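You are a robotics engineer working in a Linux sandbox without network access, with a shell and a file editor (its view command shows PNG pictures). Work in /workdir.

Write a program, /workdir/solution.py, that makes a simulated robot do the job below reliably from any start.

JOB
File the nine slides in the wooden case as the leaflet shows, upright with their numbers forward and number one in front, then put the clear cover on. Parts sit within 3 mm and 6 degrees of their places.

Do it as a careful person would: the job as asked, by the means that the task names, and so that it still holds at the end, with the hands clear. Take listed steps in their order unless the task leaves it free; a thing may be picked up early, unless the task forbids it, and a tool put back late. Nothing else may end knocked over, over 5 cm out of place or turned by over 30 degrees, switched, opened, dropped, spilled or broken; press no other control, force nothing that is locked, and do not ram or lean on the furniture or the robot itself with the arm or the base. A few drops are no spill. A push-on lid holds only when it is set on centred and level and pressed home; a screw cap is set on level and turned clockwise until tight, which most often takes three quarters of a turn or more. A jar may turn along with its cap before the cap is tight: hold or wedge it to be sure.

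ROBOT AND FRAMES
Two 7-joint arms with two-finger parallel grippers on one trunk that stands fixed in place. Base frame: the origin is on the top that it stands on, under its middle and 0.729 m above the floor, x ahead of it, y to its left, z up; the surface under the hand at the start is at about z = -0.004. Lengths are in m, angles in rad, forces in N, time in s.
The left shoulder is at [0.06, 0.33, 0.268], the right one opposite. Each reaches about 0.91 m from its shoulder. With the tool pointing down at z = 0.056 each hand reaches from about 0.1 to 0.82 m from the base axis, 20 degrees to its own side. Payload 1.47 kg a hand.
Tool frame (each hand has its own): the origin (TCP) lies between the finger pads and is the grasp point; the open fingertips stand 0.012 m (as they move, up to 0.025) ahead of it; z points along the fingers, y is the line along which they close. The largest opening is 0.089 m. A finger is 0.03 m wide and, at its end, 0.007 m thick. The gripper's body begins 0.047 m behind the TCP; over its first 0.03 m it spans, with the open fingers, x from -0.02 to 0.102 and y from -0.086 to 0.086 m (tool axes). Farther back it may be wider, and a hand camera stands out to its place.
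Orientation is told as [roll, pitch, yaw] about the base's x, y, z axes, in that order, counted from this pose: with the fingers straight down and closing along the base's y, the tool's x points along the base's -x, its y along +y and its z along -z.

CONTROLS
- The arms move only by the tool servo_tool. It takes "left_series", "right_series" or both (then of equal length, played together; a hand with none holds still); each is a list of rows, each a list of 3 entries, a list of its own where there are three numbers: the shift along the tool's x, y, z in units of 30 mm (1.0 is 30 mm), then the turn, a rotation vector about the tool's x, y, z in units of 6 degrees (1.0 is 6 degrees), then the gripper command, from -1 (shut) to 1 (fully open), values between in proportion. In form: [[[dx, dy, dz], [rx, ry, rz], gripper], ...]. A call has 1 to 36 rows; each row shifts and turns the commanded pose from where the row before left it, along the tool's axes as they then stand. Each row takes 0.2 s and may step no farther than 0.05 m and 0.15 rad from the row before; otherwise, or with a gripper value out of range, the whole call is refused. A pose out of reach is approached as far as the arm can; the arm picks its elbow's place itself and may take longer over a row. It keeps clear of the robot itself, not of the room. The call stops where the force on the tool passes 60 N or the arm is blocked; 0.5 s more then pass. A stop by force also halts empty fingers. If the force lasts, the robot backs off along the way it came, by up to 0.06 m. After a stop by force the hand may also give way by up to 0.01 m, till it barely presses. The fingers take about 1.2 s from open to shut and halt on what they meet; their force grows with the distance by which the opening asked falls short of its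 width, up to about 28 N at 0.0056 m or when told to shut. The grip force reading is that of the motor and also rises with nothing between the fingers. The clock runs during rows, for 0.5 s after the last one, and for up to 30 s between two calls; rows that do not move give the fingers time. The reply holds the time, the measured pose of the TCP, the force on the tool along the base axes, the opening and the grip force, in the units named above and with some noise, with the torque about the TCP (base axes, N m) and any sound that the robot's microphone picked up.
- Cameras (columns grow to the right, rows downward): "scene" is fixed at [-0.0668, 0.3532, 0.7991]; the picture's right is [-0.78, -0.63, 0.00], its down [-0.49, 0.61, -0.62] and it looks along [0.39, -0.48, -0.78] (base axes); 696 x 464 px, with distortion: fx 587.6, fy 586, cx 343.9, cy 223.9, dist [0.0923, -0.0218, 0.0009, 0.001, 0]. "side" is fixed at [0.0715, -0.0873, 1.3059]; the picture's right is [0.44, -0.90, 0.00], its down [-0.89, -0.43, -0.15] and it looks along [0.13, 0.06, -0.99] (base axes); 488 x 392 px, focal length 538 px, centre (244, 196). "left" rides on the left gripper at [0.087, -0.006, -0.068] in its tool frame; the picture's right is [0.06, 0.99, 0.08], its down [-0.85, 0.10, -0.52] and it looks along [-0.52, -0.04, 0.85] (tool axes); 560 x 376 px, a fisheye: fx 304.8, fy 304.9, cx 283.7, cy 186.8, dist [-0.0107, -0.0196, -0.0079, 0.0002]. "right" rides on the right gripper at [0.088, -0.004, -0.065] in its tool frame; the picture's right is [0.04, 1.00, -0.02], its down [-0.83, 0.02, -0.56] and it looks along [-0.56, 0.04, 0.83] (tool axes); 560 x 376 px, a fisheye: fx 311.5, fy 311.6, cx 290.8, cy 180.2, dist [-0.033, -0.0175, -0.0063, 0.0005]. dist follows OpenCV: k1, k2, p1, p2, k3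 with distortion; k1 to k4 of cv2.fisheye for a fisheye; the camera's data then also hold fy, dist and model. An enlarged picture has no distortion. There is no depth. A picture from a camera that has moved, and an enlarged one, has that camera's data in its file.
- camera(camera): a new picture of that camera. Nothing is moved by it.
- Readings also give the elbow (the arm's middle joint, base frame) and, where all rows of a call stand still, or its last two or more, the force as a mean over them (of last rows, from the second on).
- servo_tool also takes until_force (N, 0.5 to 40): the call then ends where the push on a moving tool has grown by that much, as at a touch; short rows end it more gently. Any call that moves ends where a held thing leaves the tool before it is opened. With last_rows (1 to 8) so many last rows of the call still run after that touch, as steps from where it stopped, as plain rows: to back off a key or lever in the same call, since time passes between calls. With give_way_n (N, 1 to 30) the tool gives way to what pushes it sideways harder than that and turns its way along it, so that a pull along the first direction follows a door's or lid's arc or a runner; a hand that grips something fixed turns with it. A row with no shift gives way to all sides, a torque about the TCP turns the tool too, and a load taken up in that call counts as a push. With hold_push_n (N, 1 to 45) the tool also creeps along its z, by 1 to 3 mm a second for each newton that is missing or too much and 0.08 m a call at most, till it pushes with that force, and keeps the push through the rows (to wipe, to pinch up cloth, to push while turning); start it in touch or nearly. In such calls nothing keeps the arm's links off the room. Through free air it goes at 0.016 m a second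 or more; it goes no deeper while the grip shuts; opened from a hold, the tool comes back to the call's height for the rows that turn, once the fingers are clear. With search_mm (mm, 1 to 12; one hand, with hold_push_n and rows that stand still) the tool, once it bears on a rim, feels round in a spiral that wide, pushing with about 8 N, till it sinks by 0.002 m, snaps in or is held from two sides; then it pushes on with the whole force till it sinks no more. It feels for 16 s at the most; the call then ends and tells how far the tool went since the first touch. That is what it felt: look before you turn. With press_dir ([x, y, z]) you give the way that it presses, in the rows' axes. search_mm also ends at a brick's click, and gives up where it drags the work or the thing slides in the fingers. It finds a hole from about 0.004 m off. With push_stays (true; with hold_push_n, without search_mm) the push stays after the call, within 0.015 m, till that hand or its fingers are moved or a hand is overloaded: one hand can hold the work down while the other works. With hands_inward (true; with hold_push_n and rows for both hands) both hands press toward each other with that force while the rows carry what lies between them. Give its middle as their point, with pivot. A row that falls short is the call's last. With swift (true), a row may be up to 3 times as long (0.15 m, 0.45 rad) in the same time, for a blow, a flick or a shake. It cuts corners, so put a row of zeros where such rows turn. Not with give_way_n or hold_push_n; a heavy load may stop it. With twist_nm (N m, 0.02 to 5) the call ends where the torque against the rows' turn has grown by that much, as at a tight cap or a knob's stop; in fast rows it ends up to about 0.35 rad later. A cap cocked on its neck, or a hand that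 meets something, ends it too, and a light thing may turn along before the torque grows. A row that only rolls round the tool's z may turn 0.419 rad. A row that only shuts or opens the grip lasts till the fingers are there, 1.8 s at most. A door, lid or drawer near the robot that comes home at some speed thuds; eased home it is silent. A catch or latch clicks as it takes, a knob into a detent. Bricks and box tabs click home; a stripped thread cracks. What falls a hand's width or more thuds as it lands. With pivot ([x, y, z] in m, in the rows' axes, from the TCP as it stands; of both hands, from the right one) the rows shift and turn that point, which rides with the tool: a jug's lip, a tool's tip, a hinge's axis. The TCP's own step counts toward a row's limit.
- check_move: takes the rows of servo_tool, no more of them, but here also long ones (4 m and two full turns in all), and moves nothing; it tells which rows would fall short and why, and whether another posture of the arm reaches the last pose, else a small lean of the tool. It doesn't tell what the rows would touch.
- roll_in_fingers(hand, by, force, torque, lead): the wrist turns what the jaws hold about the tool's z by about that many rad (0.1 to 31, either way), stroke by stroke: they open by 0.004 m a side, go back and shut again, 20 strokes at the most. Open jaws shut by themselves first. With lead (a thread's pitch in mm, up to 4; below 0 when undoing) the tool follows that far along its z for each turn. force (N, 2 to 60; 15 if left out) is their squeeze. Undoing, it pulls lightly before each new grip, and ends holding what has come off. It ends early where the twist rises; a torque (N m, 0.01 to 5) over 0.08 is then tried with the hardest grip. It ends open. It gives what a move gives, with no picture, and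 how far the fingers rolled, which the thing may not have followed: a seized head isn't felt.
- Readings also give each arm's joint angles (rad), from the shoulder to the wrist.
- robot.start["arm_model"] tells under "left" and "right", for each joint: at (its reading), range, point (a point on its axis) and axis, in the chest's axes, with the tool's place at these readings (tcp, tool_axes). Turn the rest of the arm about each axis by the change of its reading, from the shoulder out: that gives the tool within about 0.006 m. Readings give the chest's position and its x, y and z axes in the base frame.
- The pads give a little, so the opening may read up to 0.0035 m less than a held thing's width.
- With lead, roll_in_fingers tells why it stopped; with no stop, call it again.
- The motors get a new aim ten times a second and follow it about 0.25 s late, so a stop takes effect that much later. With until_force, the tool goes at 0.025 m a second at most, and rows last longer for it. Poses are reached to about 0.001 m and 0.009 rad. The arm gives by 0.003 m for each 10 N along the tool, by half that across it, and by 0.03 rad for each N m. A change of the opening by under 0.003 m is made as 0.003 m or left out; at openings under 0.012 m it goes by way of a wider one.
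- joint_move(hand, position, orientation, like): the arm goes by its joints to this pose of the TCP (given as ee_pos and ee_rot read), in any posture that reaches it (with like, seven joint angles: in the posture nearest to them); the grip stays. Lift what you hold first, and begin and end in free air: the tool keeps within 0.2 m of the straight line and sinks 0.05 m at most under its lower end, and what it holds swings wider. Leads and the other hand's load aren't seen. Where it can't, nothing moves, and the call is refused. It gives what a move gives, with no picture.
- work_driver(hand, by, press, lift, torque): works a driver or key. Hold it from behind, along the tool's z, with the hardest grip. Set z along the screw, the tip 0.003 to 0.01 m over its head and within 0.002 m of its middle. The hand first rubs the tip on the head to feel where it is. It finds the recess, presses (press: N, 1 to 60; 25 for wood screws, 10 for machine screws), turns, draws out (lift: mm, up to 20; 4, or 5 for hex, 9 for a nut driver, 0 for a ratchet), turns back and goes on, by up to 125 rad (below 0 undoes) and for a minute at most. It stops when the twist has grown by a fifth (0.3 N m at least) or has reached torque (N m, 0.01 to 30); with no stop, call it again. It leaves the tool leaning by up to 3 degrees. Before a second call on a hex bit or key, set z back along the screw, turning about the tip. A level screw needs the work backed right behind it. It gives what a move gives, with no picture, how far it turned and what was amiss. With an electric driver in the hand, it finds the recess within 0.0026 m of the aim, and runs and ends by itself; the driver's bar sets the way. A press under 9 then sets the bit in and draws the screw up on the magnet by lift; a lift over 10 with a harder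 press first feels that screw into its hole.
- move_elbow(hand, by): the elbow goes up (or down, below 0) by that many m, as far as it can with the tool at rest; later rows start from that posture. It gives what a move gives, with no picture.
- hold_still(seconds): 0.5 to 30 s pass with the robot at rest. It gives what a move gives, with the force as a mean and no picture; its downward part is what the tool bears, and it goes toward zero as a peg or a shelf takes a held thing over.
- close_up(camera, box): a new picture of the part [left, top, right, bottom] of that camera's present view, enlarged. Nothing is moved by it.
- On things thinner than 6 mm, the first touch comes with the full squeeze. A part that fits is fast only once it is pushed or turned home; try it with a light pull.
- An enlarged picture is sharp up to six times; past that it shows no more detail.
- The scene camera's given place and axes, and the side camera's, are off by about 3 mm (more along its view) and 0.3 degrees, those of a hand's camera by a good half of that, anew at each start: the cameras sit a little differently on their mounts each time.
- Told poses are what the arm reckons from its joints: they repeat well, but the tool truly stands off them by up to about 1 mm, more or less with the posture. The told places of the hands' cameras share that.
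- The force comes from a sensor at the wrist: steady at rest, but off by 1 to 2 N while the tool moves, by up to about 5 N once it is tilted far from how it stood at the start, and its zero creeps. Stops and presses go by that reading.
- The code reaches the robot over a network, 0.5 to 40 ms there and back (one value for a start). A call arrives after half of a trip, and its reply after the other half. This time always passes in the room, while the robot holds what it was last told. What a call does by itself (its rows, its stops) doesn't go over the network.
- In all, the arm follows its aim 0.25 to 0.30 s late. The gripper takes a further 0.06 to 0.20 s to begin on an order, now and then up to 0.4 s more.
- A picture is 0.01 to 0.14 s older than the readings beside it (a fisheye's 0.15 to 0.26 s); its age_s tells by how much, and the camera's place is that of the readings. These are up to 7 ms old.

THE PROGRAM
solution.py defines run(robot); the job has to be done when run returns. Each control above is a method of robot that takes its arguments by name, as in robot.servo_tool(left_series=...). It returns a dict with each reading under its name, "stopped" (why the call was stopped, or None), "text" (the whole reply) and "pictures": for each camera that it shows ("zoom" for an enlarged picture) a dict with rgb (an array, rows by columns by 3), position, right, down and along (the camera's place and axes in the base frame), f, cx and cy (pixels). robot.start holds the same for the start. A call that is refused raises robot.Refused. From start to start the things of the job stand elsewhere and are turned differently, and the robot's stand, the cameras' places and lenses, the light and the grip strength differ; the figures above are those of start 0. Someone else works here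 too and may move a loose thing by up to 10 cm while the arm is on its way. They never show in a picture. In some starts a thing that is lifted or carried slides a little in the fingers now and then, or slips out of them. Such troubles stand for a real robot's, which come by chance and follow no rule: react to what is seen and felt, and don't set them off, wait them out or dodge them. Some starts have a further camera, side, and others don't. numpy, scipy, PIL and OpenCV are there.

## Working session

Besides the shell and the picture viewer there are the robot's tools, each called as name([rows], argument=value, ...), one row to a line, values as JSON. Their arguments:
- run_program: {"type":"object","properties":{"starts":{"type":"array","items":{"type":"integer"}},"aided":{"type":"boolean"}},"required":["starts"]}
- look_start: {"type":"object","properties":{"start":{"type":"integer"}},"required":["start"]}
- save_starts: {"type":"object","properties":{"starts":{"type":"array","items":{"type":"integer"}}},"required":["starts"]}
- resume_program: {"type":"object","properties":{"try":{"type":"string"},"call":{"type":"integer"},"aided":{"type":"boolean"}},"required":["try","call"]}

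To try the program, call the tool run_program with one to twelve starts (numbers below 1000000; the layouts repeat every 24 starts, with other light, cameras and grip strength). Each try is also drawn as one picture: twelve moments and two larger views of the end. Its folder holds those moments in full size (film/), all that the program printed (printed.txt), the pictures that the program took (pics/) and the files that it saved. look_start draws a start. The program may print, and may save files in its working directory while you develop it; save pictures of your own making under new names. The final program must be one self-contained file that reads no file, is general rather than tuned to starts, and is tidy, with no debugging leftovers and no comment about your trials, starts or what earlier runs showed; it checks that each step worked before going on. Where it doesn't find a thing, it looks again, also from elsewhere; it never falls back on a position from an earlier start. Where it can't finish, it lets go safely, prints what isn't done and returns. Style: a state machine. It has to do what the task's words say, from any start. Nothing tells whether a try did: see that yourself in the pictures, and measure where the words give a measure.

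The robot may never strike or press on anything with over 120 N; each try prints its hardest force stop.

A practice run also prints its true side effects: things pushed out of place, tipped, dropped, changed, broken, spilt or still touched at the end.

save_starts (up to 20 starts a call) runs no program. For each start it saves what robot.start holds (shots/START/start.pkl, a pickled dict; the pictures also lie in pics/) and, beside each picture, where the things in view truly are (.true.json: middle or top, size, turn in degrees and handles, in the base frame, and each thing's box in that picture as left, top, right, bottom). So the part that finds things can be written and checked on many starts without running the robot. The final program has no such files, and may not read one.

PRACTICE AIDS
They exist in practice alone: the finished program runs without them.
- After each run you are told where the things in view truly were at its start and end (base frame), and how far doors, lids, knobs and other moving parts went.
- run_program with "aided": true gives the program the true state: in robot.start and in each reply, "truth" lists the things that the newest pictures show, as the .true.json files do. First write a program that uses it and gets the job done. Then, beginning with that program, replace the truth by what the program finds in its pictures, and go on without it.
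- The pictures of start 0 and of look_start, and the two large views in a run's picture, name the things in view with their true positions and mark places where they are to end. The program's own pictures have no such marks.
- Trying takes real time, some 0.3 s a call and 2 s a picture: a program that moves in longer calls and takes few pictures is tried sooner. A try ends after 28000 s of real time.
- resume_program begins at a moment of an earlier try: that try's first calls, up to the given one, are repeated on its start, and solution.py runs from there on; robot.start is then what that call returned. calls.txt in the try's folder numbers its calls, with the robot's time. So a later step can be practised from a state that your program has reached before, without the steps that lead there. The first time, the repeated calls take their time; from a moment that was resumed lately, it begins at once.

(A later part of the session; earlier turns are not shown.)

```bash
cd /workdir; python3 -c "
import cv2, scipy, numpy, PIL
print(cv2.__version__, scipy.__version__, numpy.__version__, PIL.__version__)
for m in ['torch','sklearn','matplotlib','numba','jax','mujoco','skimage']:
    try: __import__(m); print(m,'yes')
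    except Exception as e: print(m,'no')
"; which gcc g++ cc; fc-list | head; python3 -c "
import json,glob
for s in range(28):
    try: t=json.load(open(f'shots/{s}/pics/000_side.true.json'))
    except: continue
    print('---',s)
    for x in t['things']:
        if 'slide' in x['name']: print('  ',x['name'],x['centre'],x['size'],x['yaw'],x['tilt'],x['foot_top_z'])
"
```

```text
4.12.0 1.16.1 2.3.5 12.3.0
torch no
sklearn no
matplotlib no
numba no
jax no
mujoco yes
skimage no
--- 0
   wooden slide case [0.292, -0.016, 0.019] [0.09, 0.194, 0.035] -96.0 0 [0.001, 0.037]
   red lecture slide [0.248, -0.227, 0.026] [0.049, 0.003, 0.049] -76.0 0 [0.002, 0.051]
   yellow lecture slide [0.342, 0.174, 0.026] [0.049, 0.003, 0.049] -82.0 0 [0.002, 0.051]
   blue lecture slide [0.301, 0.177, 0.026] [0.049, 0.003, 0.049] 97.0 0 [0.002, 0.051]
   white lecture slide [0.219, 0.093, 0.026] [0.049, 0.003, 0.049] -88.0 0 [0.002, 0.051]
   green lecture slide [0.309, -0.223, 0.026] [0.049, 0.003, 0.049] 95.0 0 [0.002, 0.051]
   orange lecture slide [0.233, 0.158, 0.026] [0.049, 0.003, 0.049] -77.0 0 [0.002, 0.051]
   black lecture slide [0.301, 0.09, 0.026] [0.049, 0.003, 0.049] -102.0 0 [0.002, 0.051]
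   pink lecture slide [0.346, -0.24, 0.026] [0.049, 0.003, 0.049] -85.0 0 [0.002, 0.051]
   teal lecture slide [0.374, 0.087, 0.026] [0.049, 0.003, 0.049] 99.0 0 [0.002, 0.051]
   clear slide cover [0.286, -0.139, 0.028] [0.067, 0.176, 0.053] 90.0 0 [0.002, 0.054]
   lecture slide leaflet [0.526, -0.047, 0.128] [0.42, 0.193, 0.265] -83.0 0 [-0.004, 0.261]
--- 1
   wooden slide case [0.296, -0.029, 0.02] [0.089, 0.191, 0.035] -88.0 0 [0.002, 0.037]
   red lecture slide [0.282, 0.057, 0.026] [0.048, 0.003, 0.048] -86.0 0 [0.002, 0.051]
   yellow lecture slide [0.304, 0.149, 0.026] [0.048, 0.003, 0.048] -100.0 0 [0.002, 0.051]
   blue lecture slide [0.315, -0.247, 0.026] [0.048, 0.003, 0.048] 87.0 0 [0.002, 0.051]
   white lecture slide [0.338, 0.165, 0.026] [0.048, 0.003, 0.048] 93.0 0 [0.002, 0.051]
   green lecture slide [0.373, 0.076, 0.026] [0.048, 0.003, 0.048] 98.0 0 [0.002, 0.051]
   orange lecture slide [0.239, 0.13, 0.026] [0.048, 0.003, 0.048] -80.0 0 [0.002, 0.051]
   black lecture slide [0.238, 0.068, 0.026] [0.048, 0.003, 0.048] 91.0 0 [0.002, 0.051]
   pink lecture slide [0.261, -0.239, 0.026] [0.048, 0.003, 0.048] -86.0 0 [0.002, 0.051]
   teal lecture slide [0.37, -0.244, 0.026] [0.048, 0.003, 0.048] 92.0 0 [0.002, 0.051]
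   clear slide cover [0.306, -0.137, 0.028] [0.066, 0.173, 0.052] 89.0 0 [0.002, 0.054]
   lecture slide leaflet [0.533, -0.083, 0.129] [0.42, 0.193, 0.265] -95.0 0 [-0.003, 0.262]
--- 2
   wooden slide case [0.283, -0.081, 0.019] [0.09, 0.194, 0.035] -97.0 0 [0.001, 0.036]
   red lecture slide [0.235, 0.018, 0.026] [0.049, 0.003, 0.049] -100.0 0 [0.001, 0.05]
   yellow lecture slide [0.289, 0.009, 0.026] [0.049, 0.003, 0.049] 83.0 0 [0.001, 0.05]
   blue lecture slide [0.231, 0.099, 0.026] [0.049, 0.003, 0.049] 83.0 0 [0.001, 0.05]
   white lecture slide [0.343, 0.003, 0.026] [0.049, 0.003, 0.049] 90.0 0 [0.001, 0.05]
   green lecture slide [0.204, -0.308, 0.026] [0.049, 0.003, 0.049] -90.0 0 [0.001, 0.05]
   orange lecture slide [0.352, 0.09, 0.026] [0.049, 0.003, 0.049] 81.0 0 [0.001, 0.05]
   black lecture slide [0.252, -0.312, 0.026] [0.049, 0.003, 0.049] 83.0 0 [0.001, 0.05]
   pink lecture slide [0.334, -0.319, 0.026] [0.049, 0.003, 0.049] -85.0 0 [0.001, 0.05]
   teal lecture slide [0.315, 0.085, 0.026] [0.049, 0.003, 0.049] -91.0 0 [0.001, 0.05]
   clear slide cover [0.264, -0.212, 0.028] [0.067, 0.176, 0.053] -96.0 0 [0.001, 0.054]
   lecture slide leaflet [0.522, -0.17, 0.128] [0.42, 0.193, 0.265] -93.0 0 [-0.005, 0.261]
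--- 3
   wooden slide case [0.303, 0.049, 0.015] [0.087, 0.187, 0.034] -88.0 0 [-0.002, 0.032]
   red lecture slide [0.216, 0.212, 0.022] [0.047, 0.003, 0.047] 96.0 0 [-0.002, 0.045]
   yellow lecture slide [0.331, 0.223, 0.022] [0.047, 0.003, 0.047] 81.0 0 [-0.002, 0.045]
   blue lecture slide [0.385, -0.164, 0.022] [0.047, 0.003, 0.047] -84.0 0 [-0.002, 0.045]
   white lecture slide [0.331, -0.168, 0.022] [0.047, 0.003, 0.047] 102.0 0 [-0.002, 0.045]
   green lecture slide [0.337, 0.152, 0.022] [0.047, 0.003, 0.047] 107.0 0 [-0.002, 0.045]
   orange lecture slide [0.253, -0.177, 0.022] [0.047, 0.003, 0.047] -84.0 0 [-0.002, 0.045]
   black lecture slide [0.236, 0.141, 0.022] [0.047, 0.003, 0.047] -71.0 0 [-0.002, 0.045]
   pink lecture slide [0.289, 0.139, 0.022] [0.047, 0.003, 0.047] 96.0 0 [-0.002, 0.045]
   teal lecture slide [0.299, 0.205, 0.022] [0.047, 0.003, 0.047] -80.0 0 [-0.002, 0.045]
   clear slide cover [0.313, -0.099, 0.024] [0.065, 0.169, 0.051] 93.0 0 [-0.002, 0.049]
   lecture slide leaflet [0.561, -0.009, 0.125] [0.42, 0.193, 0.265] -84.0 0 [-0.007, 0.258]
   slide sorting board [0.301, 0.017, 0.001] [0.472, 0.193, 0.016] -84.0 0 [-0.007, 0.009]
--- 4
   wooden slide case [0.291, -0.085, 0.021] [0.091, 0.197, 0.036] -101.0 0 [0.003, 0.039]
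   red lecture slide [0.374, 0.116, 0.028] [0.05, 0.003, 0.05] -94.0 0 [0.003, 0.053]
   yellow lecture slide [0.229, 0.043, 0.028] [0.05, 0.003, 0.05] 86.0 0 [0.003, 0.053]
   blue lecture slide [0.251, 0.126, 0.028] [0.05, 0.003, 0.05] 70.0 0 [0.003, 0.053]
   white lecture slide [0.367, 0.032, 0.028] [0.05, 0.003, 0.05] 86.0 0 [0.003, 0.053]
   green lecture slide [0.298, 0.038, 0.028] [0.05, 0.003, 0.05] -94.0 0 [0.003, 0.053]
   orange lecture slide [0.304, 0.121, 0.028] [0.05, 0.003, 0.05] 86.0 0 [0.003, 0.053]
   black lecture slide [0.357, -0.293, 0.028] [0.05, 0.003, 0.05] 92.0 0 [0.003, 0.053]
   pink lecture slide [0.254, -0.301, 0.028] [0.05, 0.003, 0.05] 83.0 0 [0.003, 0.053]
   teal lecture slide [0.191, -0.303, 0.028] [0.05, 0.003, 0.05] 94.0 0 [0.003, 0.053]
   clear slide cover [0.29, -0.2, 0.03] [0.068, 0.178, 0.054] 92.0 0 [0.003, 0.057]
--- 5
   wooden slide case [0.3, 0.053, 0.02] [0.086, 0.186, 0.034] -86.0 0 [0.003, 0.037]
   red lecture slide [0.237, 0.223, 0.027] [0.047, 0.003, 0.047] 87.0 0 [0.003, 0.05]
   yellow lecture slide [0.3, -0.147, 0.027] [0.047, 0.003, 0.047] 104.0 0 [0.003, 0.05]
   blue lecture slide [0.227, 0.146, 0.027] [0.047, 0.003, 0.047] 95.0 0 [0.003, 0.05]
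   white lecture slide [0.263, 0.232, 0.027] [0.047, 0.003, 0.047] 114.0 0 [0.003, 0.05]
   green lecture slide [0.362, -0.173, 0.027] [0.047, 0.003, 0.047] -101.0 0 [0.003, 0.05]
   orange lecture slide [0.251, -0.163, 0.027] [0.047, 0.003, 0.047] 94.0 0 [0.003, 0.05]
   black lecture slide [0.347, 0.18, 0.027] [0.047, 0.003, 0.047] 84.0 0 [0.003, 0.05]
   pink lecture slide [0.278, 0.173, 0.027] [0.047, 0.003, 0.047] 85.0 0 [0.003, 0.05]
   teal lecture slide [0.369, 0.23, 0.027] [0.047, 0.003, 0.047] 87.0 0 [0.003, 0.05]
   clear slide cover [0.315, -0.052, 0.029] [0.064, 0.168, 0.051] 96.0 0 [0.003, 0.054]
   lecture slide leaflet [0.54, -0.007, 0.13] [0.42, 0.193, 0.265] -89.0 0 [-0.002, 0.263]
--- 6
   wooden slide case [0.292, 0.085, 0.019] [0.086, 0.186, 0.034] -81.0 0 [0.002, 0.036]
   red lecture slide [0.264, -0.123, 0.025] [0.047, 0.003, 0.047] 98.0 0 [0.002, 0.049]
   yellow lecture slide [0.353, 0.245, 0.025] [0.047, 0.003, 0.047] -89.0 0 [0.002, 0.049]
   blue lecture slide [0.294, 0.179, 0.025] [0.047, 0.003, 0.047] 93.0 0 [0.002, 0.049]
   white lecture slide [0.225, 0.244, 0.025] [0.047, 0.003, 0.047] -103.0 0 [0.002, 0.049]
   green lecture slide [0.374, -0.129, 0.025] [0.047, 0.003, 0.047] -85.0 0 [0.002, 0.049]
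   orange lecture slide [0.319, -0.132, 0.025] [0.047, 0.003, 0.047] -77.0 0 [0.002, 0.049]
   black lecture slide [0.227, 0.157, 0.025] [0.047, 0.003, 0.047] -85.0 0 [0.002, 0.049]
   pink lecture slide [0.29, 0.252, 0.025] [0.047, 0.003, 0.047] -94.0 0 [0.002, 0.049]
   teal lecture slide [0.345, 0.18, 0.025] [0.047, 0.003, 0.047] 95.0 0 [0.002, 0.049]
   clear slide cover [0.313, -0.031, 0.027] [0.064, 0.169, 0.051] 94.0 0 [0.002, 0.053]
   lecture slide leaflet [0.527, 0.05, 0.129] [0.42, 0.193, 0.265] -80.0 0 [-0.004, 0.261]
   slide sorting board [0.291, 0.053, 0.004] [0.47, 0.193, 0.016] -85.0 0 [-0.004, 0.012]
--- 7
   wooden slide case [0.286, 0.089, 0.015] [0.088, 0.19, 0.035] -93.0 0 [-0.003, 0.032]
   red lecture slide [0.255, -0.134, 0.021] [0.048, 0.003, 0.048] 96.0 0 [-0.003, 0.045]
   yellow lecture slide [0.234, 0.184, 0.021] [0.048, 0.003, 0.048] 87.0 0 [-0.003, 0.045]
   blue lecture slide [0.347, 0.254, 0.021] [0.048, 0.003, 0.048] -103.0 0 [-0.003, 0.045]
   white lecture slide [0.222, -0.117, 0.021] [0.048, 0.003, 0.048] 97.0 0 [-0.003, 0.045]
   green lecture slide [0.372, 0.188, 0.021] [0.048, 0.003, 0.048] -83.0 0 [-0.003, 0.045]
   orange lecture slide [0.292, 0.189, 0.021] [0.048, 0.003, 0.048] 87.0 0 [-0.003, 0.045]
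   black lecture slide [0.321, 0.257, 0.021] [0.048, 0.003, 0.048] 97.0 0 [-0.003, 0.045]
   pink lecture slide [0.36, -0.121, 0.021] [0.048, 0.003, 0.048] 90.0 0 [-0.003, 0.045]
   teal lecture slide [0.255, 0.263, 0.021] [0.048, 0.003, 0.048] 103.0 0 [-0.003, 0.045]
   clear slide cover [0.28, -0.029, 0.023] [0.066, 0.172, 0.052] -81.0 0 [-0.003, 0.049]
--- 8
   wooden slide case [0.291, -0.024, 0.017] [0.086, 0.185, 0.034] -87.0 0 [0.0, 0.034]
   red lecture slide [0.294, 0.159, 0.024] [0.047, 0.003, 0.047] 91.0 0 [0.0, 0.047]
   yellow lecture slide [0.321, -0.238, 0.024] [0.047, 0.003, 0.047] -81.0 0 [0.0, 0.047]
   blue lecture slide [0.367, 0.078, 0.024] [0.047, 0.003, 0.047] 86.0 0 [0.0, 0.047]
   white lecture slide [0.232, 0.145, 0.024] [0.047, 0.003, 0.047] -92.0 0 [0.0, 0.047]
   green lecture slide [0.301, 0.062, 0.024] [0.047, 0.003, 0.047] -90.0 0 [0.0, 0.047]
   orange lecture slide [0.349, 0.155, 0.024] [0.047, 0.003, 0.047] 93.0 0 [0.0, 0.047]
   black lecture slide [0.235, 0.073, 0.024] [0.047, 0.003, 0.047] 81.0 0 [0.0, 0.047]
   pink lecture slide [0.343, -0.249, 0.024] [0.047, 0.003, 0.047] -104.0 0 [0.0, 0.047]
   teal lecture slide [0.22, -0.235, 0.024] [0.047, 0.003, 0.047] 84.0 0 [0.0, 0.047]
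   clear slide cover [0.297, -0.155, 0.026] [0.064, 0.168, 0.05] 97.0 0 [0.0, 0.051]
   lecture slide leaflet [0.522, -0.044, 0.127] [0.42, 0.193, 0.265] -86.0 0 [-0.005, 0.26]
--- 9
   wooden slide case [0.302, 0.025, 0.023] [0.089, 0.192, 0.035] -85.0 0 [0.005, 0.04]
   red lecture slide [0.36, 0.132, 0.03] [0.048, 0.003, 0.048] 95.0 0 [0.005, 0.054]
   yellow lecture slide [0.225, 0.119, 0.03] [0.048, 0.003, 0.048] -85.0 0 [0.005, 0.054]
   blue lecture slide [0.352, 0.213, 0.03] [0.048, 0.003, 0.048] 95.0 0 [0.005, 0.054]
   white lecture slide [0.292, 0.126, 0.03] [0.048, 0.003, 0.048] -85.0 0 [0.005, 0.054]
   green lecture slide [0.237, -0.213, 0.03] [0.048, 0.003, 0.048] -80.0 0 [0.005, 0.054]
   orange lecture slide [0.206, 0.197, 0.03] [0.048, 0.003, 0.048] 90.0 0 [0.005, 0.054]
   black lecture slide [0.285, 0.207, 0.03] [0.048, 0.003, 0.048] -85.0 0 [0.005, 0.054]
   pink lecture slide [0.342, -0.185, 0.03] [0.048, 0.003, 0.048] -99.0 0 [0.005, 0.054]
   teal lecture slide [0.39, -0.186, 0.03] [0.048, 0.003, 0.048] -85.0 0 [0.005, 0.054]
   clear slide cover [0.313, -0.094, 0.032] [0.066, 0.174, 0.052] 95.0 0 [0.005, 0.058]
   lecture slide leaflet [0.572, -0.018, 0.132] [0.42, 0.193, 0.265] -84.0 0 [0.0, 0.265]
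   slide sorting board [0.304, 0.001, 0.008] [0.484, 0.198, 0.016] -85.0 0 [0.0, 0.016]
--- 10
   wooden slide case [0.29, -0.081, 0.021] [0.087, 0.188, 0.034] -96.0 0 [0.004, 0.039]
   red lecture slide [0.251, -0.311, 0.028] [0.047, 0.003, 0.047] 85.0 0 [0.004, 0.052]
   yellow lecture slide [0.317, -0.283, 0.028] [0.047, 0.003, 0.047] -82.0 0 [0.004, 0.052]
   blue lecture slide [0.249, 0.023, 0.028] [0.047, 0.003, 0.047] -95.0 0 [0.004, 0.052]
   white lecture slide [0.362, 0.093, 0.028] [0.047, 0.003, 0.047] 90.0 0 [0.004, 0.052]
   green lecture slide [0.285, 0.103, 0.028] [0.047, 0.003, 0.047] -105.0 0 [0.004, 0.052]
   orange lecture slide [0.313, 0.031, 0.028] [0.047, 0.003, 0.047] -91.0 0 [0.004, 0.052]
   black lecture slide [0.218, -0.291, 0.028] [0.047, 0.003, 0.047] 85.0 0 [0.004, 0.052]
   pink lecture slide [0.256, 0.098, 0.028] [0.047, 0.003, 0.047] 83.0 0 [0.004, 0.052]
   teal lecture slide [0.366, 0.011, 0.028] [0.047, 0.003, 0.047] 84.0 0 [0.004, 0.052]
   clear slide cover [0.288, -0.198, 0.03] [0.065, 0.17, 0.051] 99.0 0 [0.004, 0.056]
   lecture slide leaflet [0.531, -0.169, 0.131] [0.42, 0.193, 0.265] -93.0 0 [-0.001, 0.264]
--- 11
   wooden slide case [0.292, 0.002, 0.022] [0.087, 0.188, 0.034] -87.0 0 [0.005, 0.039]
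   red lecture slide [0.302, -0.195, 0.029] [0.047, 0.003, 0.047] 86.0 0 [0.005, 0.053]
   yellow lecture slide [0.358, -0.193, 0.029] [0.047, 0.003, 0.047] -91.0 0 [0.005, 0.053]
   blue lecture slide [0.297, 0.121, 0.029] [0.047, 0.003, 0.047] 89.0 0 [0.005, 0.053]
   white lecture slide [0.364, 0.12, 0.029] [0.047, 0.003, 0.047] -91.0 0 [0.005, 0.053]
   green lecture slide [0.212, -0.202, 0.029] [0.047, 0.003, 0.047] -85.0 0 [0.005, 0.053]
   orange lecture slide [0.231, 0.123, 0.029] [0.047, 0.003, 0.047] -91.0 0 [0.005, 0.053]
   black lecture slide [0.299, 0.201, 0.029] [0.047, 0.003, 0.047] 89.0 0 [0.005, 0.053]
   pink lecture slide [0.26, 0.194, 0.029] [0.047, 0.003, 0.047] -71.0 0 [0.005, 0.053]
   teal lecture slide [0.352, 0.185, 0.029] [0.047, 0.003, 0.047] -82.0 0 [0.005, 0.053]
   clear slide cover [0.3, -0.104, 0.031] [0.065, 0.17, 0.051] 94.0 0 [0.005, 0.056]
   lecture slide leaflet [0.519, -0.014, 0.132] [0.42, 0.193, 0.265] -91.0 0 [0.0, 0.265]
--- 12
   wooden slide case [0.319, -0.032, 0.015] [0.085, 0.183, 0.033] 108.0 0 [-0.002, 0.032]
   red lecture slide [0.379, 0.149, 0.022] [0.046, 0.003, 0.046] -82.0 0 [-0.002, 0.045]
   yellow lecture slide [0.225, 0.144, 0.022] [0.046, 0.003, 0.046] 95.0 0 [-0.002, 0.045]
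   blue lecture slide [0.321, -0.232, 0.022] [0.046, 0.003, 0.046] 95.0 0 [-0.002, 0.045]
   white lecture slide [0.296, 0.072, 0.022] [0.046, 0.003, 0.046] 95.0 0 [-0.002, 0.045]
   green lecture slide [0.395, -0.205, 0.022] [0.046, 0.003, 0.046] 96.0 0 [-0.002, 0.045]
   orange lecture slide [0.221, 0.078, 0.022] [0.046, 0.003, 0.046] -87.0 0 [-0.002, 0.045]
   black lecture slide [0.265, -0.217, 0.022] [0.046, 0.003, 0.046] -74.0 0 [-0.002, 0.045]
   pink lecture slide [0.31, 0.135, 0.022] [0.046, 0.003, 0.046] 112.0 0 [-0.002, 0.045]
   teal lecture slide [0.382, 0.069, 0.022] [0.046, 0.003, 0.046] -92.0 0 [-0.002, 0.045]
   clear slide cover [0.327, -0.133, 0.023] [0.063, 0.166, 0.05] 99.0 0 [-0.002, 0.048]
   lecture slide leaflet [0.582, -0.071, 0.125] [0.42, 0.193, 0.265] -85.0 0 [-0.007, 0.258]
--- 13
   wooden slide case [0.294, 0.06, 0.014] [0.089, 0.191, 0.035] -95.0 0 [-0.004, 0.031]
   red lecture slide [0.322, -0.165, 0.021] [0.048, 0.003, 0.048] -89.0 0 [-0.004, 0.045]
   yellow lecture slide [0.322, 0.238, 0.021] [0.048, 0.003, 0.048] 81.0 0 [-0.004, 0.045]
   blue lecture slide [0.321, 0.147, 0.021] [0.048, 0.003, 0.048] 79.0 0 [-0.004, 0.045]
   white lecture slide [0.229, -0.137, 0.021] [0.048, 0.003, 0.048] 70.0 0 [-0.004, 0.045]
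   green lecture slide [0.381, 0.137, 0.021] [0.048, 0.003, 0.048] 79.0 0 [-0.004, 0.045]
   orange lecture slide [0.231, 0.246, 0.021] [0.048, 0.003, 0.048] 76.0 0 [-0.004, 0.045]
   black lecture slide [0.36, 0.224, 0.021] [0.048, 0.003, 0.048] 94.0 0 [-0.004, 0.045]
   pink lecture slide [0.25, 0.148, 0.021] [0.048, 0.003, 0.048] 87.0 0 [-0.004, 0.045]
   teal lecture slide [0.274, -0.156, 0.021] [0.048, 0.003, 0.048] -95.0 0 [-0.004, 0.045]
   clear slide cover [0.295, -0.061, 0.022] [0.066, 0.173, 0.052] 82.0 0 [-0.004, 0.049]
--- 14
   wooden slide case [0.269, -0.123, 0.015] [0.088, 0.19, 0.035] -93.0 0 [-0.002, 0.033]
   red lecture slide [0.308, -0.348, 0.022] [0.048, 0.003, 0.048] 98.0 0 [-0.002, 0.046]
   yellow lecture slide [0.273, -0.328, 0.022] [0.048, 0.003, 0.048] -77.0 0 [-0.002, 0.046]
   blue lecture slide [0.26, -0.02, 0.022] [0.048, 0.003, 0.048] 81.0 0 [-0.002, 0.046]
   white lecture slide [0.214, -0.323, 0.022] [0.048, 0.003, 0.048] -83.0 0 [-0.002, 0.046]
   green lecture slide [0.231, 0.042, 0.022] [0.048, 0.003, 0.048] 103.0 0 [-0.002, 0.046]
   orange lecture slide [0.365, 0.046, 0.022] [0.048, 0.003, 0.048] 84.0 0 [-0.002, 0.046]
   black lecture slide [0.331, -0.007, 0.022] [0.048, 0.003, 0.048] -99.0 0 [-0.002, 0.046]
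   pink lecture slide [0.22, -0.012, 0.022] [0.048, 0.003, 0.048] 94.0 0 [-0.002, 0.046]
   teal lecture slide [0.26, 0.051, 0.022] [0.048, 0.003, 0.048] -102.0 0 [-0.002, 0.046]
   clear slide cover [0.265, -0.223, 0.024] [0.066, 0.172, 0.052] -96.0 0 [-0.002, 0.05]
--- 15
   wooden slide case [0.314, -0.106, 0.013] [0.087, 0.188, 0.034] -93.0 0 [-0.004, 0.03]
   red lecture slide [0.37, -0.014, 0.02] [0.048, 0.003, 0.048] 98.0 0 [-0.004, 0.044]
   yellow lecture slide [0.39, -0.314, 0.02] [0.048, 0.003, 0.048] 73.0 0 [-0.004, 0.044]
   blue lecture slide [0.268, 0.086, 0.02] [0.048, 0.003, 0.048] 93.0 0 [-0.004, 0.044]
   white lecture slide [0.379, 0.081, 0.02] [0.048, 0.003, 0.048] 82.0 0 [-0.004, 0.044]
   green lecture slide [0.311, 0.014, 0.02] [0.048, 0.003, 0.048] -103.0 0 [-0.004, 0.044]
   orange lecture slide [0.338, 0.065, 0.02] [0.048, 0.003, 0.048] 78.0 0 [-0.004, 0.044]
   black lecture slide [0.252, -0.004, 0.02] [0.048, 0.003, 0.048] -93.0 0 [-0.004, 0.044]
   pink lecture slide [0.253, -0.319, 0.02] [0.048, 0.003, 0.048] -93.0 0 [-0.004, 0.044]
   teal lecture slide [0.287, -0.299, 0.02] [0.048, 0.003, 0.048] -93.0 0 [-0.004, 0.044]
   clear slide cover [0.318, -0.213, 0.022] [0.065, 0.17, 0.051] 95.0 0 [-0.004, 0.047]
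--- 16
   wooden slide case [0.271, -0.047, 0.014] [0.087, 0.186, 0.034] -97.0 0 [-0.003, 0.031]
   red lecture slide [0.273, -0.26, 0.02] [0.047, 0.003, 0.047] 96.0 0 [-0.003, 0.044]
   yellow lecture slide [0.285, 0.115, 0.02] [0.047, 0.003, 0.047] 81.0 0 [-0.003, 0.044]
   blue lecture slide [0.271, 0.044, 0.02] [0.047, 0.003, 0.047] 87.0 0 [-0.003, 0.044]
   white lecture slide [0.3, -0.268, 0.02] [0.047, 0.003, 0.047] 71.0 0 [-0.003, 0.044]
   green lecture slide [0.171, -0.258, 0.02] [0.047, 0.003, 0.047] 95.0 0 [-0.003, 0.044]
   orange lecture slide [0.209, 0.126, 0.02] [0.047, 0.003, 0.047] 87.0 0 [-0.003, 0.044]
   black lecture slide [0.351, 0.111, 0.02] [0.047, 0.003, 0.047] 75.0 0 [-0.003, 0.044]
   pink lecture slide [0.205, 0.047, 0.02] [0.047, 0.003, 0.047] -93.0 0 [-0.003, 0.044]
   teal lecture slide [0.321, 0.031, 0.02] [0.047, 0.003, 0.047] -90.0 0 [-0.003, 0.044]
   clear slide cover [0.266, -0.183, 0.022] [0.065, 0.169, 0.051] 102.0 0 [-0.003, 0.048]
   lecture slide leaflet [0.518, -0.142, 0.124] [0.42, 0.193, 0.265] -91.0 0 [-0.009, 0.256]
--- 17
   wooden slide case [0.263, -0.012, 0.014] [0.088, 0.189, 0.034] -88.0 0 [-0.003, 0.031]
   red lecture slide [0.191, 0.167, 0.02] [0.048, 0.003, 0.048] -88.0 0 [-0.003, 0.044]
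   yellow lecture slide [0.351, -0.212, 0.02] [0.048, 0.003, 0.048] -79.0 0 [-0.003, 0.044]
   blue lecture slide [0.27, -0.227, 0.02] [0.048, 0.003, 0.048] -88.0 0 [-0.003, 0.044]
   white lecture slide [0.273, 0.07, 0.02] [0.048, 0.003, 0.048] -85.0 0 [-0.003, 0.044]
   green lecture slide [0.193, 0.086, 0.02] [0.048, 0.003, 0.048] 92.0 0 [-0.003, 0.044]
   orange lecture slide [0.273, 0.161, 0.02] [0.048, 0.003, 0.048] 99.0 0 [-0.003, 0.044]
   black lecture slide [0.313, 0.086, 0.02] [0.048, 0.003, 0.048] -82.0 0 [-0.003, 0.044]
   pink lecture slide [0.301, 0.163, 0.02] [0.048, 0.003, 0.048] -102.0 0 [-0.003, 0.044]
   teal lecture slide [0.215, -0.216, 0.02] [0.048, 0.003, 0.048] 104.0 0 [-0.003, 0.044]
   clear slide cover [0.276, -0.121, 0.022] [0.066, 0.172, 0.052] -87.0 0 [-0.003, 0.048]
   lecture slide leaflet [0.52, -0.047, 0.123] [0.42, 0.193, 0.265] -91.0 0 [-0.009, 0.256]
--- 19
   wooden slide case [0.308, -0.014, 0.018] [0.088, 0.189, 0.034] -88.0 0 [0.001, 0.035]
   red lecture slide [0.317, 0.077, 0.025] [0.048, 0.003, 0.048] -86.0 0 [0.001, 0.049]
   yellow lecture slide [0.369, -0.218, 0.025] [0.048, 0.003, 0.048] 88.0 0 [0.001, 0.049]
   blue lecture slide [0.249, 0.064, 0.025] [0.048, 0.003, 0.048] 79.0 0 [0.001, 0.049]
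   white lecture slide [0.329, -0.217, 0.025] [0.048, 0.003, 0.048] -88.0 0 [0.001, 0.049]
   green lecture slide [0.245, 0.173, 0.025] [0.048, 0.003, 0.048] 93.0 0 [0.001, 0.049]
   orange lecture slide [0.33, 0.158, 0.025] [0.048, 0.003, 0.048] 109.0 0 [0.001, 0.049]
   black lecture slide [0.383, 0.093, 0.025] [0.048, 0.003, 0.048] 100.0 0 [0.001, 0.049]
   pink lecture slide [0.248, -0.231, 0.025] [0.048, 0.003, 0.048] 92.0 0 [0.001, 0.049]
   teal lecture slide [0.369, 0.168, 0.025] [0.048, 0.003, 0.048] 92.0 0 [0.001, 0.049]
   clear slide cover [0.312, -0.131, 0.027] [0.065, 0.171, 0.052] -75.0 0 [0.001, 0.053]
--- 20
   wooden slide case [0.268, -0.117, 0.013] [0.086, 0.185, 0.034] -88.0 0 [-0.004, 0.03]
   red lecture slide [0.334, -0.325, 0.02] [0.047, 0.003, 0.047] -99.0 0 [-0.003, 0.043]
   yellow lecture slide [0.326, 0.005, 0.02] [0.047, 0.003, 0.047] 93.0 0 [-0.003, 0.043]
   blue lecture slide [0.238, -0.31, 0.02] [0.047, 0.003, 0.047] 76.0 0 [-0.003, 0.043]
   white lecture slide [0.317, 0.063, 0.02] [0.047, 0.003, 0.047] 70.0 0 [-0.003, 0.043]
   green lecture slide [0.258, -0.017, 0.02] [0.047, 0.003, 0.047] 98.0 0 [-0.003, 0.043]
   orange lecture slide [0.264, 0.064, 0.02] [0.047, 0.003, 0.047] 86.0 0 [-0.003, 0.043]
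   black lecture slide [0.211, 0.072, 0.02] [0.047, 0.003, 0.047] -93.0 0 [-0.003, 0.043]
   pink lecture slide [0.207, -0.288, 0.02] [0.047, 0.003, 0.047] 100.0 0 [-0.003, 0.043]
   teal lecture slide [0.217, -0.017, 0.02] [0.047, 0.003, 0.047] 88.0 0 [-0.003, 0.043]
   clear slide cover [0.263, -0.222, 0.022] [0.064, 0.168, 0.05] 81.0 0 [-0.003, 0.047]
   lecture slide leaflet [0.499, -0.195, 0.124] [0.42, 0.193, 0.265] -100.0 0 [-0.009, 0.256]
--- 21
   wooden slide case [0.262, 0.107, 0.015] [0.089, 0.192, 0.035] -83.0 0 [-0.003, 0.032]
   red lecture slide [0.294, 0.281, 0.021] [0.048, 0.003, 0.048] -71.0 0 [-0.003, 0.046]
   yellow lecture slide [0.375, -0.092, 0.021] [0.048, 0.003, 0.048] -65.0 0 [-0.003, 0.046]
   blue lecture slide [0.187, 0.192, 0.021] [0.048, 0.003, 0.048] -84.0 0 [-0.003, 0.046]
   white lecture slide [0.303, 0.208, 0.021] [0.048, 0.003, 0.048] -94.0 0 [-0.003, 0.046]
   green lecture slide [0.259, 0.288, 0.021] [0.048, 0.003, 0.048] -90.0 0 [-0.003, 0.046]
   orange lecture slide [0.241, 0.205, 0.021] [0.048, 0.003, 0.048] 97.0 0 [-0.003, 0.046]
   black lecture slide [0.196, 0.27, 0.021] [0.048, 0.003, 0.048] -88.0 0 [-0.003, 0.046]
   pink lecture slide [0.277, -0.135, 0.021] [0.048, 0.003, 0.048] 92.0 0 [-0.003, 0.046]
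   teal lecture slide [0.219, -0.126, 0.021] [0.048, 0.003, 0.048] 96.0 0 [-0.003, 0.046]
   clear slide cover [0.278, -0.012, 0.023] [0.067, 0.174, 0.052] 84.0 0 [-0.003, 0.05]
   lecture slide leaflet [0.515, 0.093, 0.124] [0.42, 0.193, 0.265] -90.0 0 [-0.009, 0.257]
--- 22
   wooden slide case [0.283, -0.052, 0.016] [0.092, 0.197, 0.036] -89.0 0 [-0.002, 0.034]
   red lecture slide [0.205, -0.297, 0.023] [0.05, 0.003, 0.05] 96.0 0 [-0.002, 0.048]
   yellow lecture slide [0.355, 0.045, 0.023] [0.05, 0.003, 0.05] -89.0 0 [-0.002, 0.048]
   blue lecture slide [0.285, 0.128, 0.023] [0.05, 0.003, 0.05] -89.0 0 [-0.002, 0.048]
   white lecture slide [0.354, 0.128, 0.023] [0.05, 0.003, 0.05] 91.0 0 [-0.002, 0.048]
   green lecture slide [0.275, -0.297, 0.023] [0.05, 0.003, 0.05] -73.0 0 [-0.002, 0.048]
   orange lecture slide [0.229, 0.032, 0.023] [0.05, 0.003, 0.05] 88.0 0 [-0.002, 0.048]
   black lecture slide [0.215, 0.127, 0.023] [0.05, 0.003, 0.05] -89.0 0 [-0.002, 0.048]
   pink lecture slide [0.37, -0.278, 0.023] [0.05, 0.003, 0.05] -93.0 0 [-0.002, 0.048]
   teal lecture slide [0.285, 0.044, 0.023] [0.05, 0.003, 0.05] -89.0 0 [-0.002, 0.048]
   clear slide cover [0.296, -0.176, 0.025] [0.068, 0.179, 0.054] 105.0 0 [-0.002, 0.052]
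--- 23
   wooden slide case [0.295, 0.039, 0.021] [0.088, 0.189, 0.034] -85.0 0 [0.004, 0.038]
   red lecture slide [0.21, 0.2, 0.027] [0.048, 0.003, 0.048] -85.0 0 [0.004, 0.051]
   yellow lecture slide [0.313, -0.187, 0.027] [0.048, 0.003, 0.048] -85.0 0 [0.004, 0.051]
   blue lecture slide [0.343, 0.213, 0.027] [0.048, 0.003, 0.048] 95.0 0 [0.004, 0.051]
   white lecture slide [0.276, 0.206, 0.027] [0.048, 0.003, 0.048] -85.0 0 [0.004, 0.051]
   green lecture slide [0.23, -0.203, 0.027] [0.048, 0.003, 0.048] -85.0 0 [0.004, 0.051]
   orange lecture slide [0.364, 0.135, 0.027] [0.048, 0.003, 0.048] -84.0 0 [0.004, 0.051]
   black lecture slide [0.392, -0.18, 0.027] [0.048, 0.003, 0.048] 100.0 0 [0.004, 0.051]
   pink lecture slide [0.284, 0.127, 0.027] [0.048, 0.003, 0.048] 95.0 0 [0.004, 0.051]
   teal lecture slide [0.217, 0.12, 0.027] [0.048, 0.003, 0.048] -85.0 0 [0.004, 0.051]
   clear slide cover [0.297, -0.104, 0.029] [0.066, 0.171, 0.052] 99.0 0 [0.004, 0.055]
   lecture slide leaflet [0.536, -0.021, 0.13] [0.42, 0.193, 0.265] -86.0 0 [-0.002, 0.263]
--- 24
   wooden slide case [0.292, -0.016, 0.019] [0.09, 0.194, 0.035] -96.0 0 [0.001, 0.037]
   red lecture slide [0.248, -0.227, 0.026] [0.049, 0.003, 0.049] -76.0 0 [0.002, 0.051]
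   yellow lecture slide [0.342, 0.174, 0.026] [0.049, 0.003, 0.049] -82.0 0 [0.002, 0.051]
   blue lecture slide [0.301, 0.177, 0.026] [0.049, 0.003, 0.049] 97.0 0 [0.002, 0.051]
   white lecture slide [0.219, 0.093, 0.026] [0.049, 0.003, 0.049] -88.0 0 [0.002, 0.051]
   green lecture slide [0.309, -0.222, 0.026] [0.049, 0.003, 0.049] 95.0 0 [0.002, 0.051]
   orange lecture slide [0.233, 0.158, 0.026] [0.049, 0.003, 0.049] -77.0 0 [0.002, 0.051]
   black lecture slide [0.301, 0.09, 0.026] [0.049, 0.003, 0.049] -102.0 0 [0.002, 0.051]
   pink lecture slide [0.346, -0.24, 0.026] [0.049, 0.003, 0.049] -85.0 0 [0.002, 0.051]
   teal lecture slide [0.374, 0.088, 0.026] [0.049, 0.003, 0.049] 99.0 0 [0.002, 0.051]
   clear slide cover [0.286, -0.139, 0.028] [0.067, 0.176, 0.053] 90.0 0 [0.002, 0.054]
--- 25
   wooden slide case [0.296, -0.029, 0.02] [0.089, 0.191, 0.035] -88.0 0 [0.002, 0.037]
   red lecture slide [0.282, 0.057, 0.026] [0.048, 0.003, 0.048] -86.0 0 [0.002, 0.051]
   yellow lecture slide [0.304, 0.149, 0.026] [0.048, 0.003, 0.048] -100.0 0 [0.002, 0.051]
   blue lecture slide [0.315, -0.247, 0.026] [0.048, 0.003, 0.048] 87.0 0 [0.002, 0.051]
   white lecture slide [0.338, 0.165, 0.026] [0.048, 0.003, 0.048] 93.0 0 [0.002, 0.051]
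   green lecture slide [0.373, 0.076, 0.026] [0.048, 0.003, 0.048] 98.0 0 [0.002, 0.051]
   orange lecture slide [0.239, 0.13, 0.026] [0.048, 0.003, 0.048] -80.0 0 [0.002, 0.051]
   black lecture slide [0.238, 0.068, 0.026] [0.048, 0.003, 0.048] 91.0 0 [0.002, 0.051]
   pink lecture slide [0.261, -0.239, 0.026] [0.048, 0.003, 0.048] -86.0 0 [0.002, 0.051]
   teal lecture slide [0.37, -0.244, 0.026] [0.048, 0.003, 0.048] 92.0 0 [0.002, 0.051]
   clear slide cover [0.306, -0.137, 0.028] [0.066, 0.173, 0.052] 89.0 0 [0.002, 0.054]
   lecture slide leaflet [0.533, -0.083, 0.129] [0.42, 0.193, 0.265] -95.0 0 [-0.003, 0.262]
--- 26
   wooden slide case [0.283, -0.081, 0.019] [0.09, 0.194, 0.035] -97.0 0 [0.001, 0.036]
   red lecture slide [0.235, 0.018, 0.026] [0.049, 0.003, 0.049] -100.0 0 [0.001, 0.05]
   yellow lecture slide [0.289, 0.009, 0.026] [0.049, 0.003, 0.049] 83.0 0 [0.001, 0.05]
   blue lecture slide [0.231, 0.099, 0.026] [0.049, 0.003, 0.049] 83.0 0 [0.001, 0.05]
   white lecture slide [0.343, 0.003, 0.026] [0.049, 0.003, 0.049] 90.0 0 [0.001, 0.05]
   green lecture slide [0.204, -0.308, 0.026] [0.049, 0.003, 0.049] -90.0 0 [0.001, 0.05]
   orange lecture slide [0.352, 0.09, 0.026] [0.049, 0.003, 0.049] 81.0 0 [0.001, 0.05]
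   black lecture slide [0.252, -0.312, 0.026] [0.049, 0.003, 0.049] 83.0 0 [0.001, 0.05]
   pink lecture slide [0.334, -0.319, 0.026] [0.049, 0.003, 0.049] -85.0 0 [0.001, 0.05]
   teal lecture slide [0.315, 0.085, 0.026] [0.049, 0.003, 0.049] -91.0 0 [0.001, 0.05]
   clear slide cover [0.264, -0.212, 0.028] [0.067, 0.176, 0.053] -96.0 0 [0.001, 0.054]
   lecture slide leaflet [0.522, -0.17, 0.128] [0.42, 0.193, 0.265] -93.0 0 [-0.005, 0.261]which: no gcc in (/usr/local/sbin:/usr/local/bin:/usr/sbin:/usr/bin:/sbin:/bin)
which: no g++ in (/usr/local/sbin:/usr/local/bin:/usr/sbin:/usr/bin:/sbin:/bin)
which: no cc in (/usr/local/sbin:/usr/local/bin:/usr/sbin:/usr/bin:/sbin:/bin)
bash: fc-list: command not found
```

```bash
cd /workdir && mkdir -p v && python3 -c "
import cv2, numpy as np
im=cv2.imread('shots/0/pics/000_scene.png')
cv2.imwrite('v/a.png',cv2.resize(im[0:450,60:480],None,fx=3,fy=3,interpolation=cv2.INTER_CUBIC))
im=cv2.imread('shots/0/pics/000_right.png')
cv2.imwrite('v/b.png',cv2.resize(im[::-1,::-1],None,fx=2.5,fy=2.5,interpolation=cv2.INTER_CUBIC))
"
```

```text
(no output)
```

View /workdir/v/a.png

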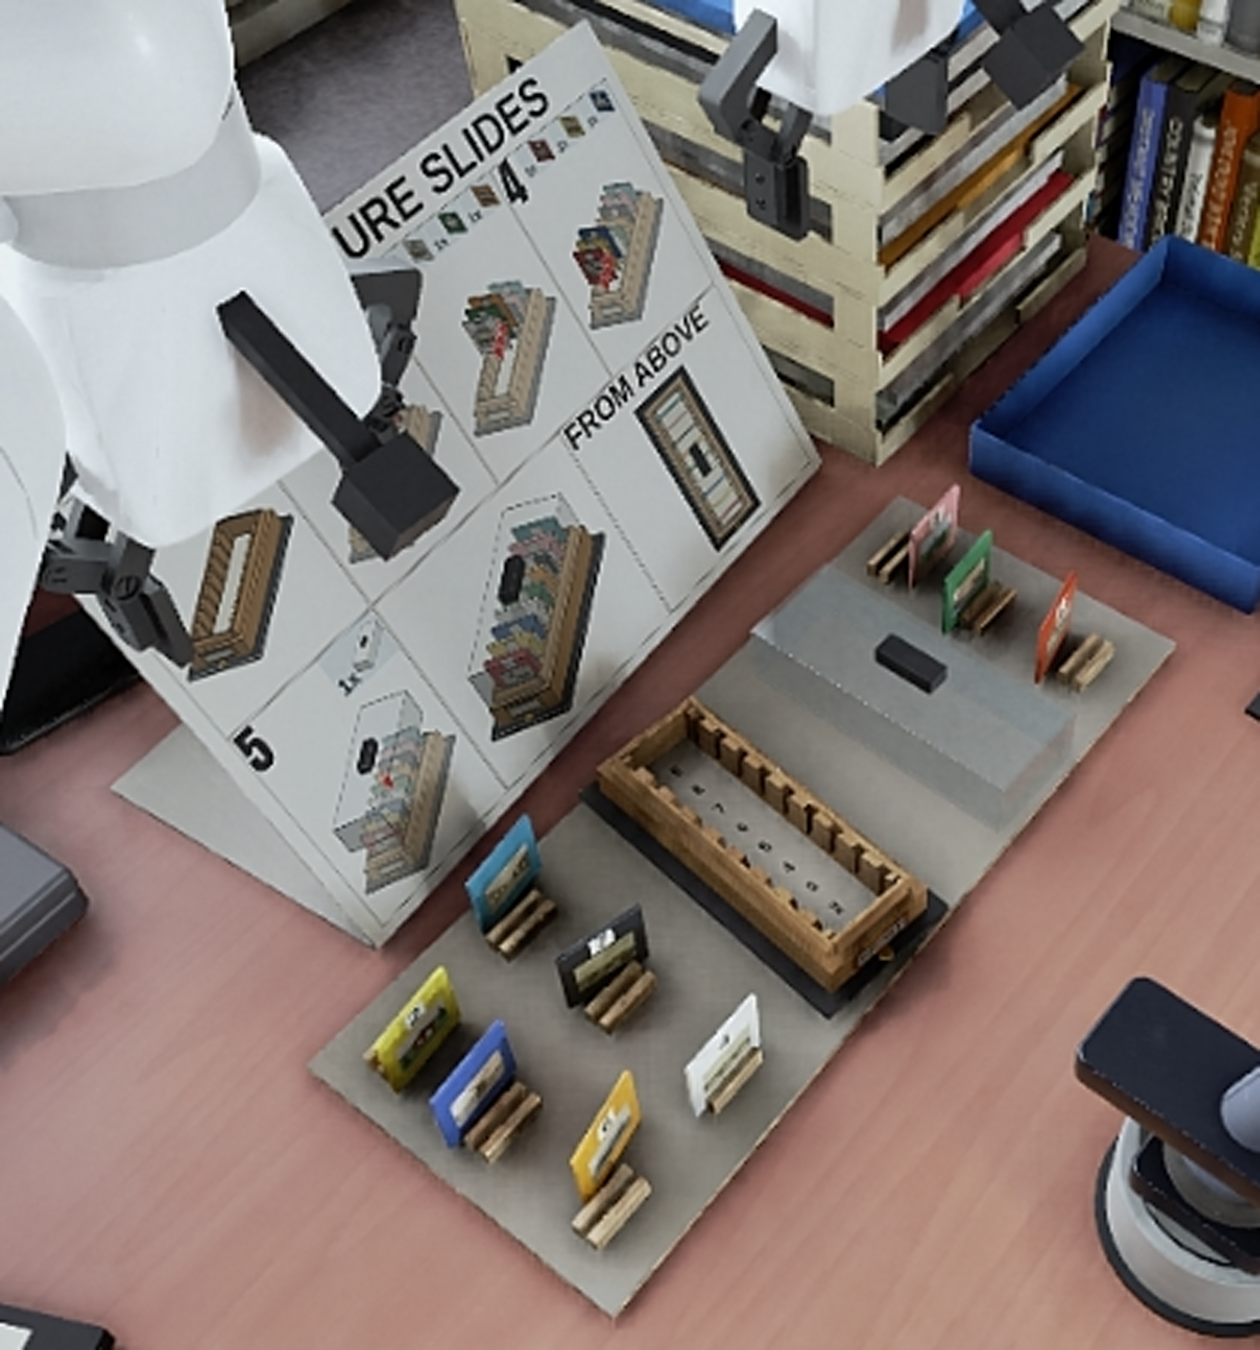

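View /workdir/v/b.png

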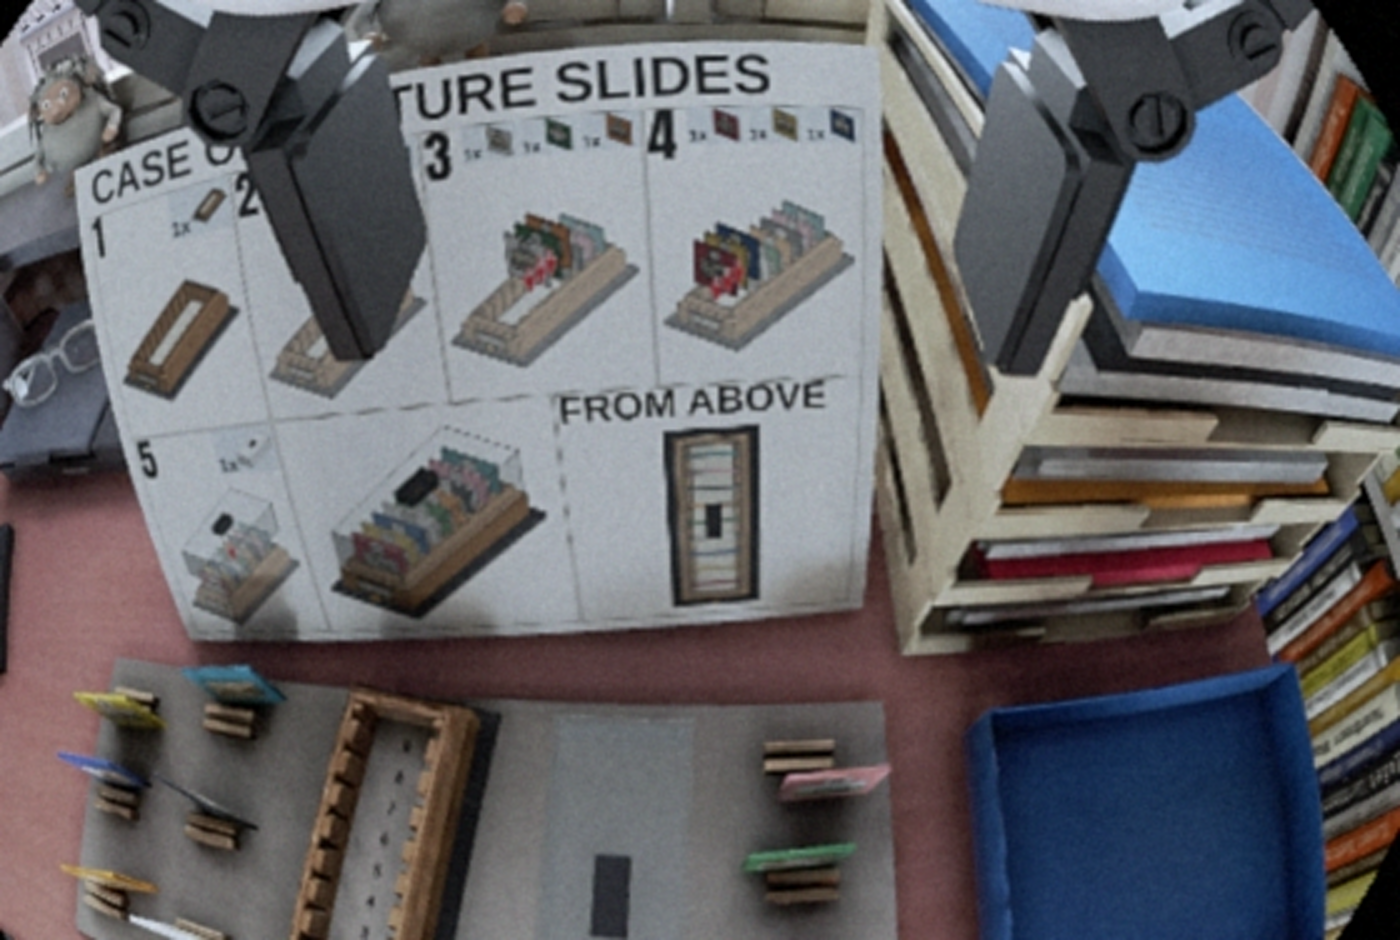

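```bash
cd /workdir && cat > solution.py <<'EOF'
import numpy as np, time
from scipy.spatial.transform import Rotation as Rot
R0=np.diag([-1.,1,-1])
def ori(r,p,y): return Rot.from_euler('xyz',[r,p,y]).as_matrix()@R0
def run(robot):
    s=robot.start
    print([ (t['name'],t['centre'],t['yaw']) for t in s['truth']][:3] if isinstance(s['truth'],list) else s['truth'])
    print(s['truth'][0] if isinstance(s['truth'],list) else '')
    st={'r':s}
    def move(h,p,R,g=1.0):
        r=st['r']; p0=np.array(r[h+'_ee_pos']); Ra=ori(*r[h+'_ee_rot'])
        w=Rot.from_matrix(Ra.T@R).as_rotvec(); d=np.array(p)-p0
        n=int(max(1,np.ceil(np.linalg.norm(d)/0.04),np.ceil(np.linalg.norm(w)/0.13)))
        rows=[]; Rc=Ra
        for i in range(n):
            rows.append([list(Rc.T@d/n/0.03),list(w/n/np.radians(6)),g]); Rc=Rc@Rot.from_rotvec(w/n).as_matrix()
        t=time.time()
        r=robot.servo_tool(**{h+'_series':rows}); st['r']=r
        print('move',h,p,'->',r[h+'_ee_pos'],r[h+'_ee_rot'],r[h+'_joint angles'],r['stopped'],list(r['pictures']),r['clock'],round(time.time()-t,2))
        return r
    def zoom(c,box):
        t=time.time()
        r=robot.close_up(camera=c,box=box)
        print('zoom',{k:(v.shape if k=='rgb' else v) for k,v in r['pictures']['zoom'].items()},r.get('clock'),round(time.time()-t,2))
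        return r
    r=move('left',[0.30,0.33,0.3],ori(0,0,0))
    print(r['text'])
    move('right',[0.40,-0.05,0.36],ori(0,-0.45,0))
    r=robot.camera(camera='right'); print(r['text'], list(r))
    r=zoom('right',[120,0,460,230]); print(r['text'], list(r))
    move('right',[0.30,-0.33,0.33],ori(0,0,0))
    zoom('scene',[70,0,340,320])
    zoom('scene',[240,220,390,350])
    zoom('scene',[170,260,330,420])
    zoom('scene',[300,150,460,290])
    move('right',[0.29,-0.016,0.12],ori(0,0,0))
    robot.camera(camera='right')
    zoom('right',[140,0,440,300])
    move('right',[0.36,-0.016,0.12],ori(0,0.5,0))
    robot.camera(camera='right')
    zoom('right',[140,0,440,300])
    move('right',[0.29,-0.14,0.12],ori(0,0,0))
    robot.camera(camera='right')
    move('right',[0.25,-0.23,0.12],ori(0,0,0))
    robot.camera(camera='right')
    zoom('right',[190,100,390,300])
EOF
```

```text
(no output)
```

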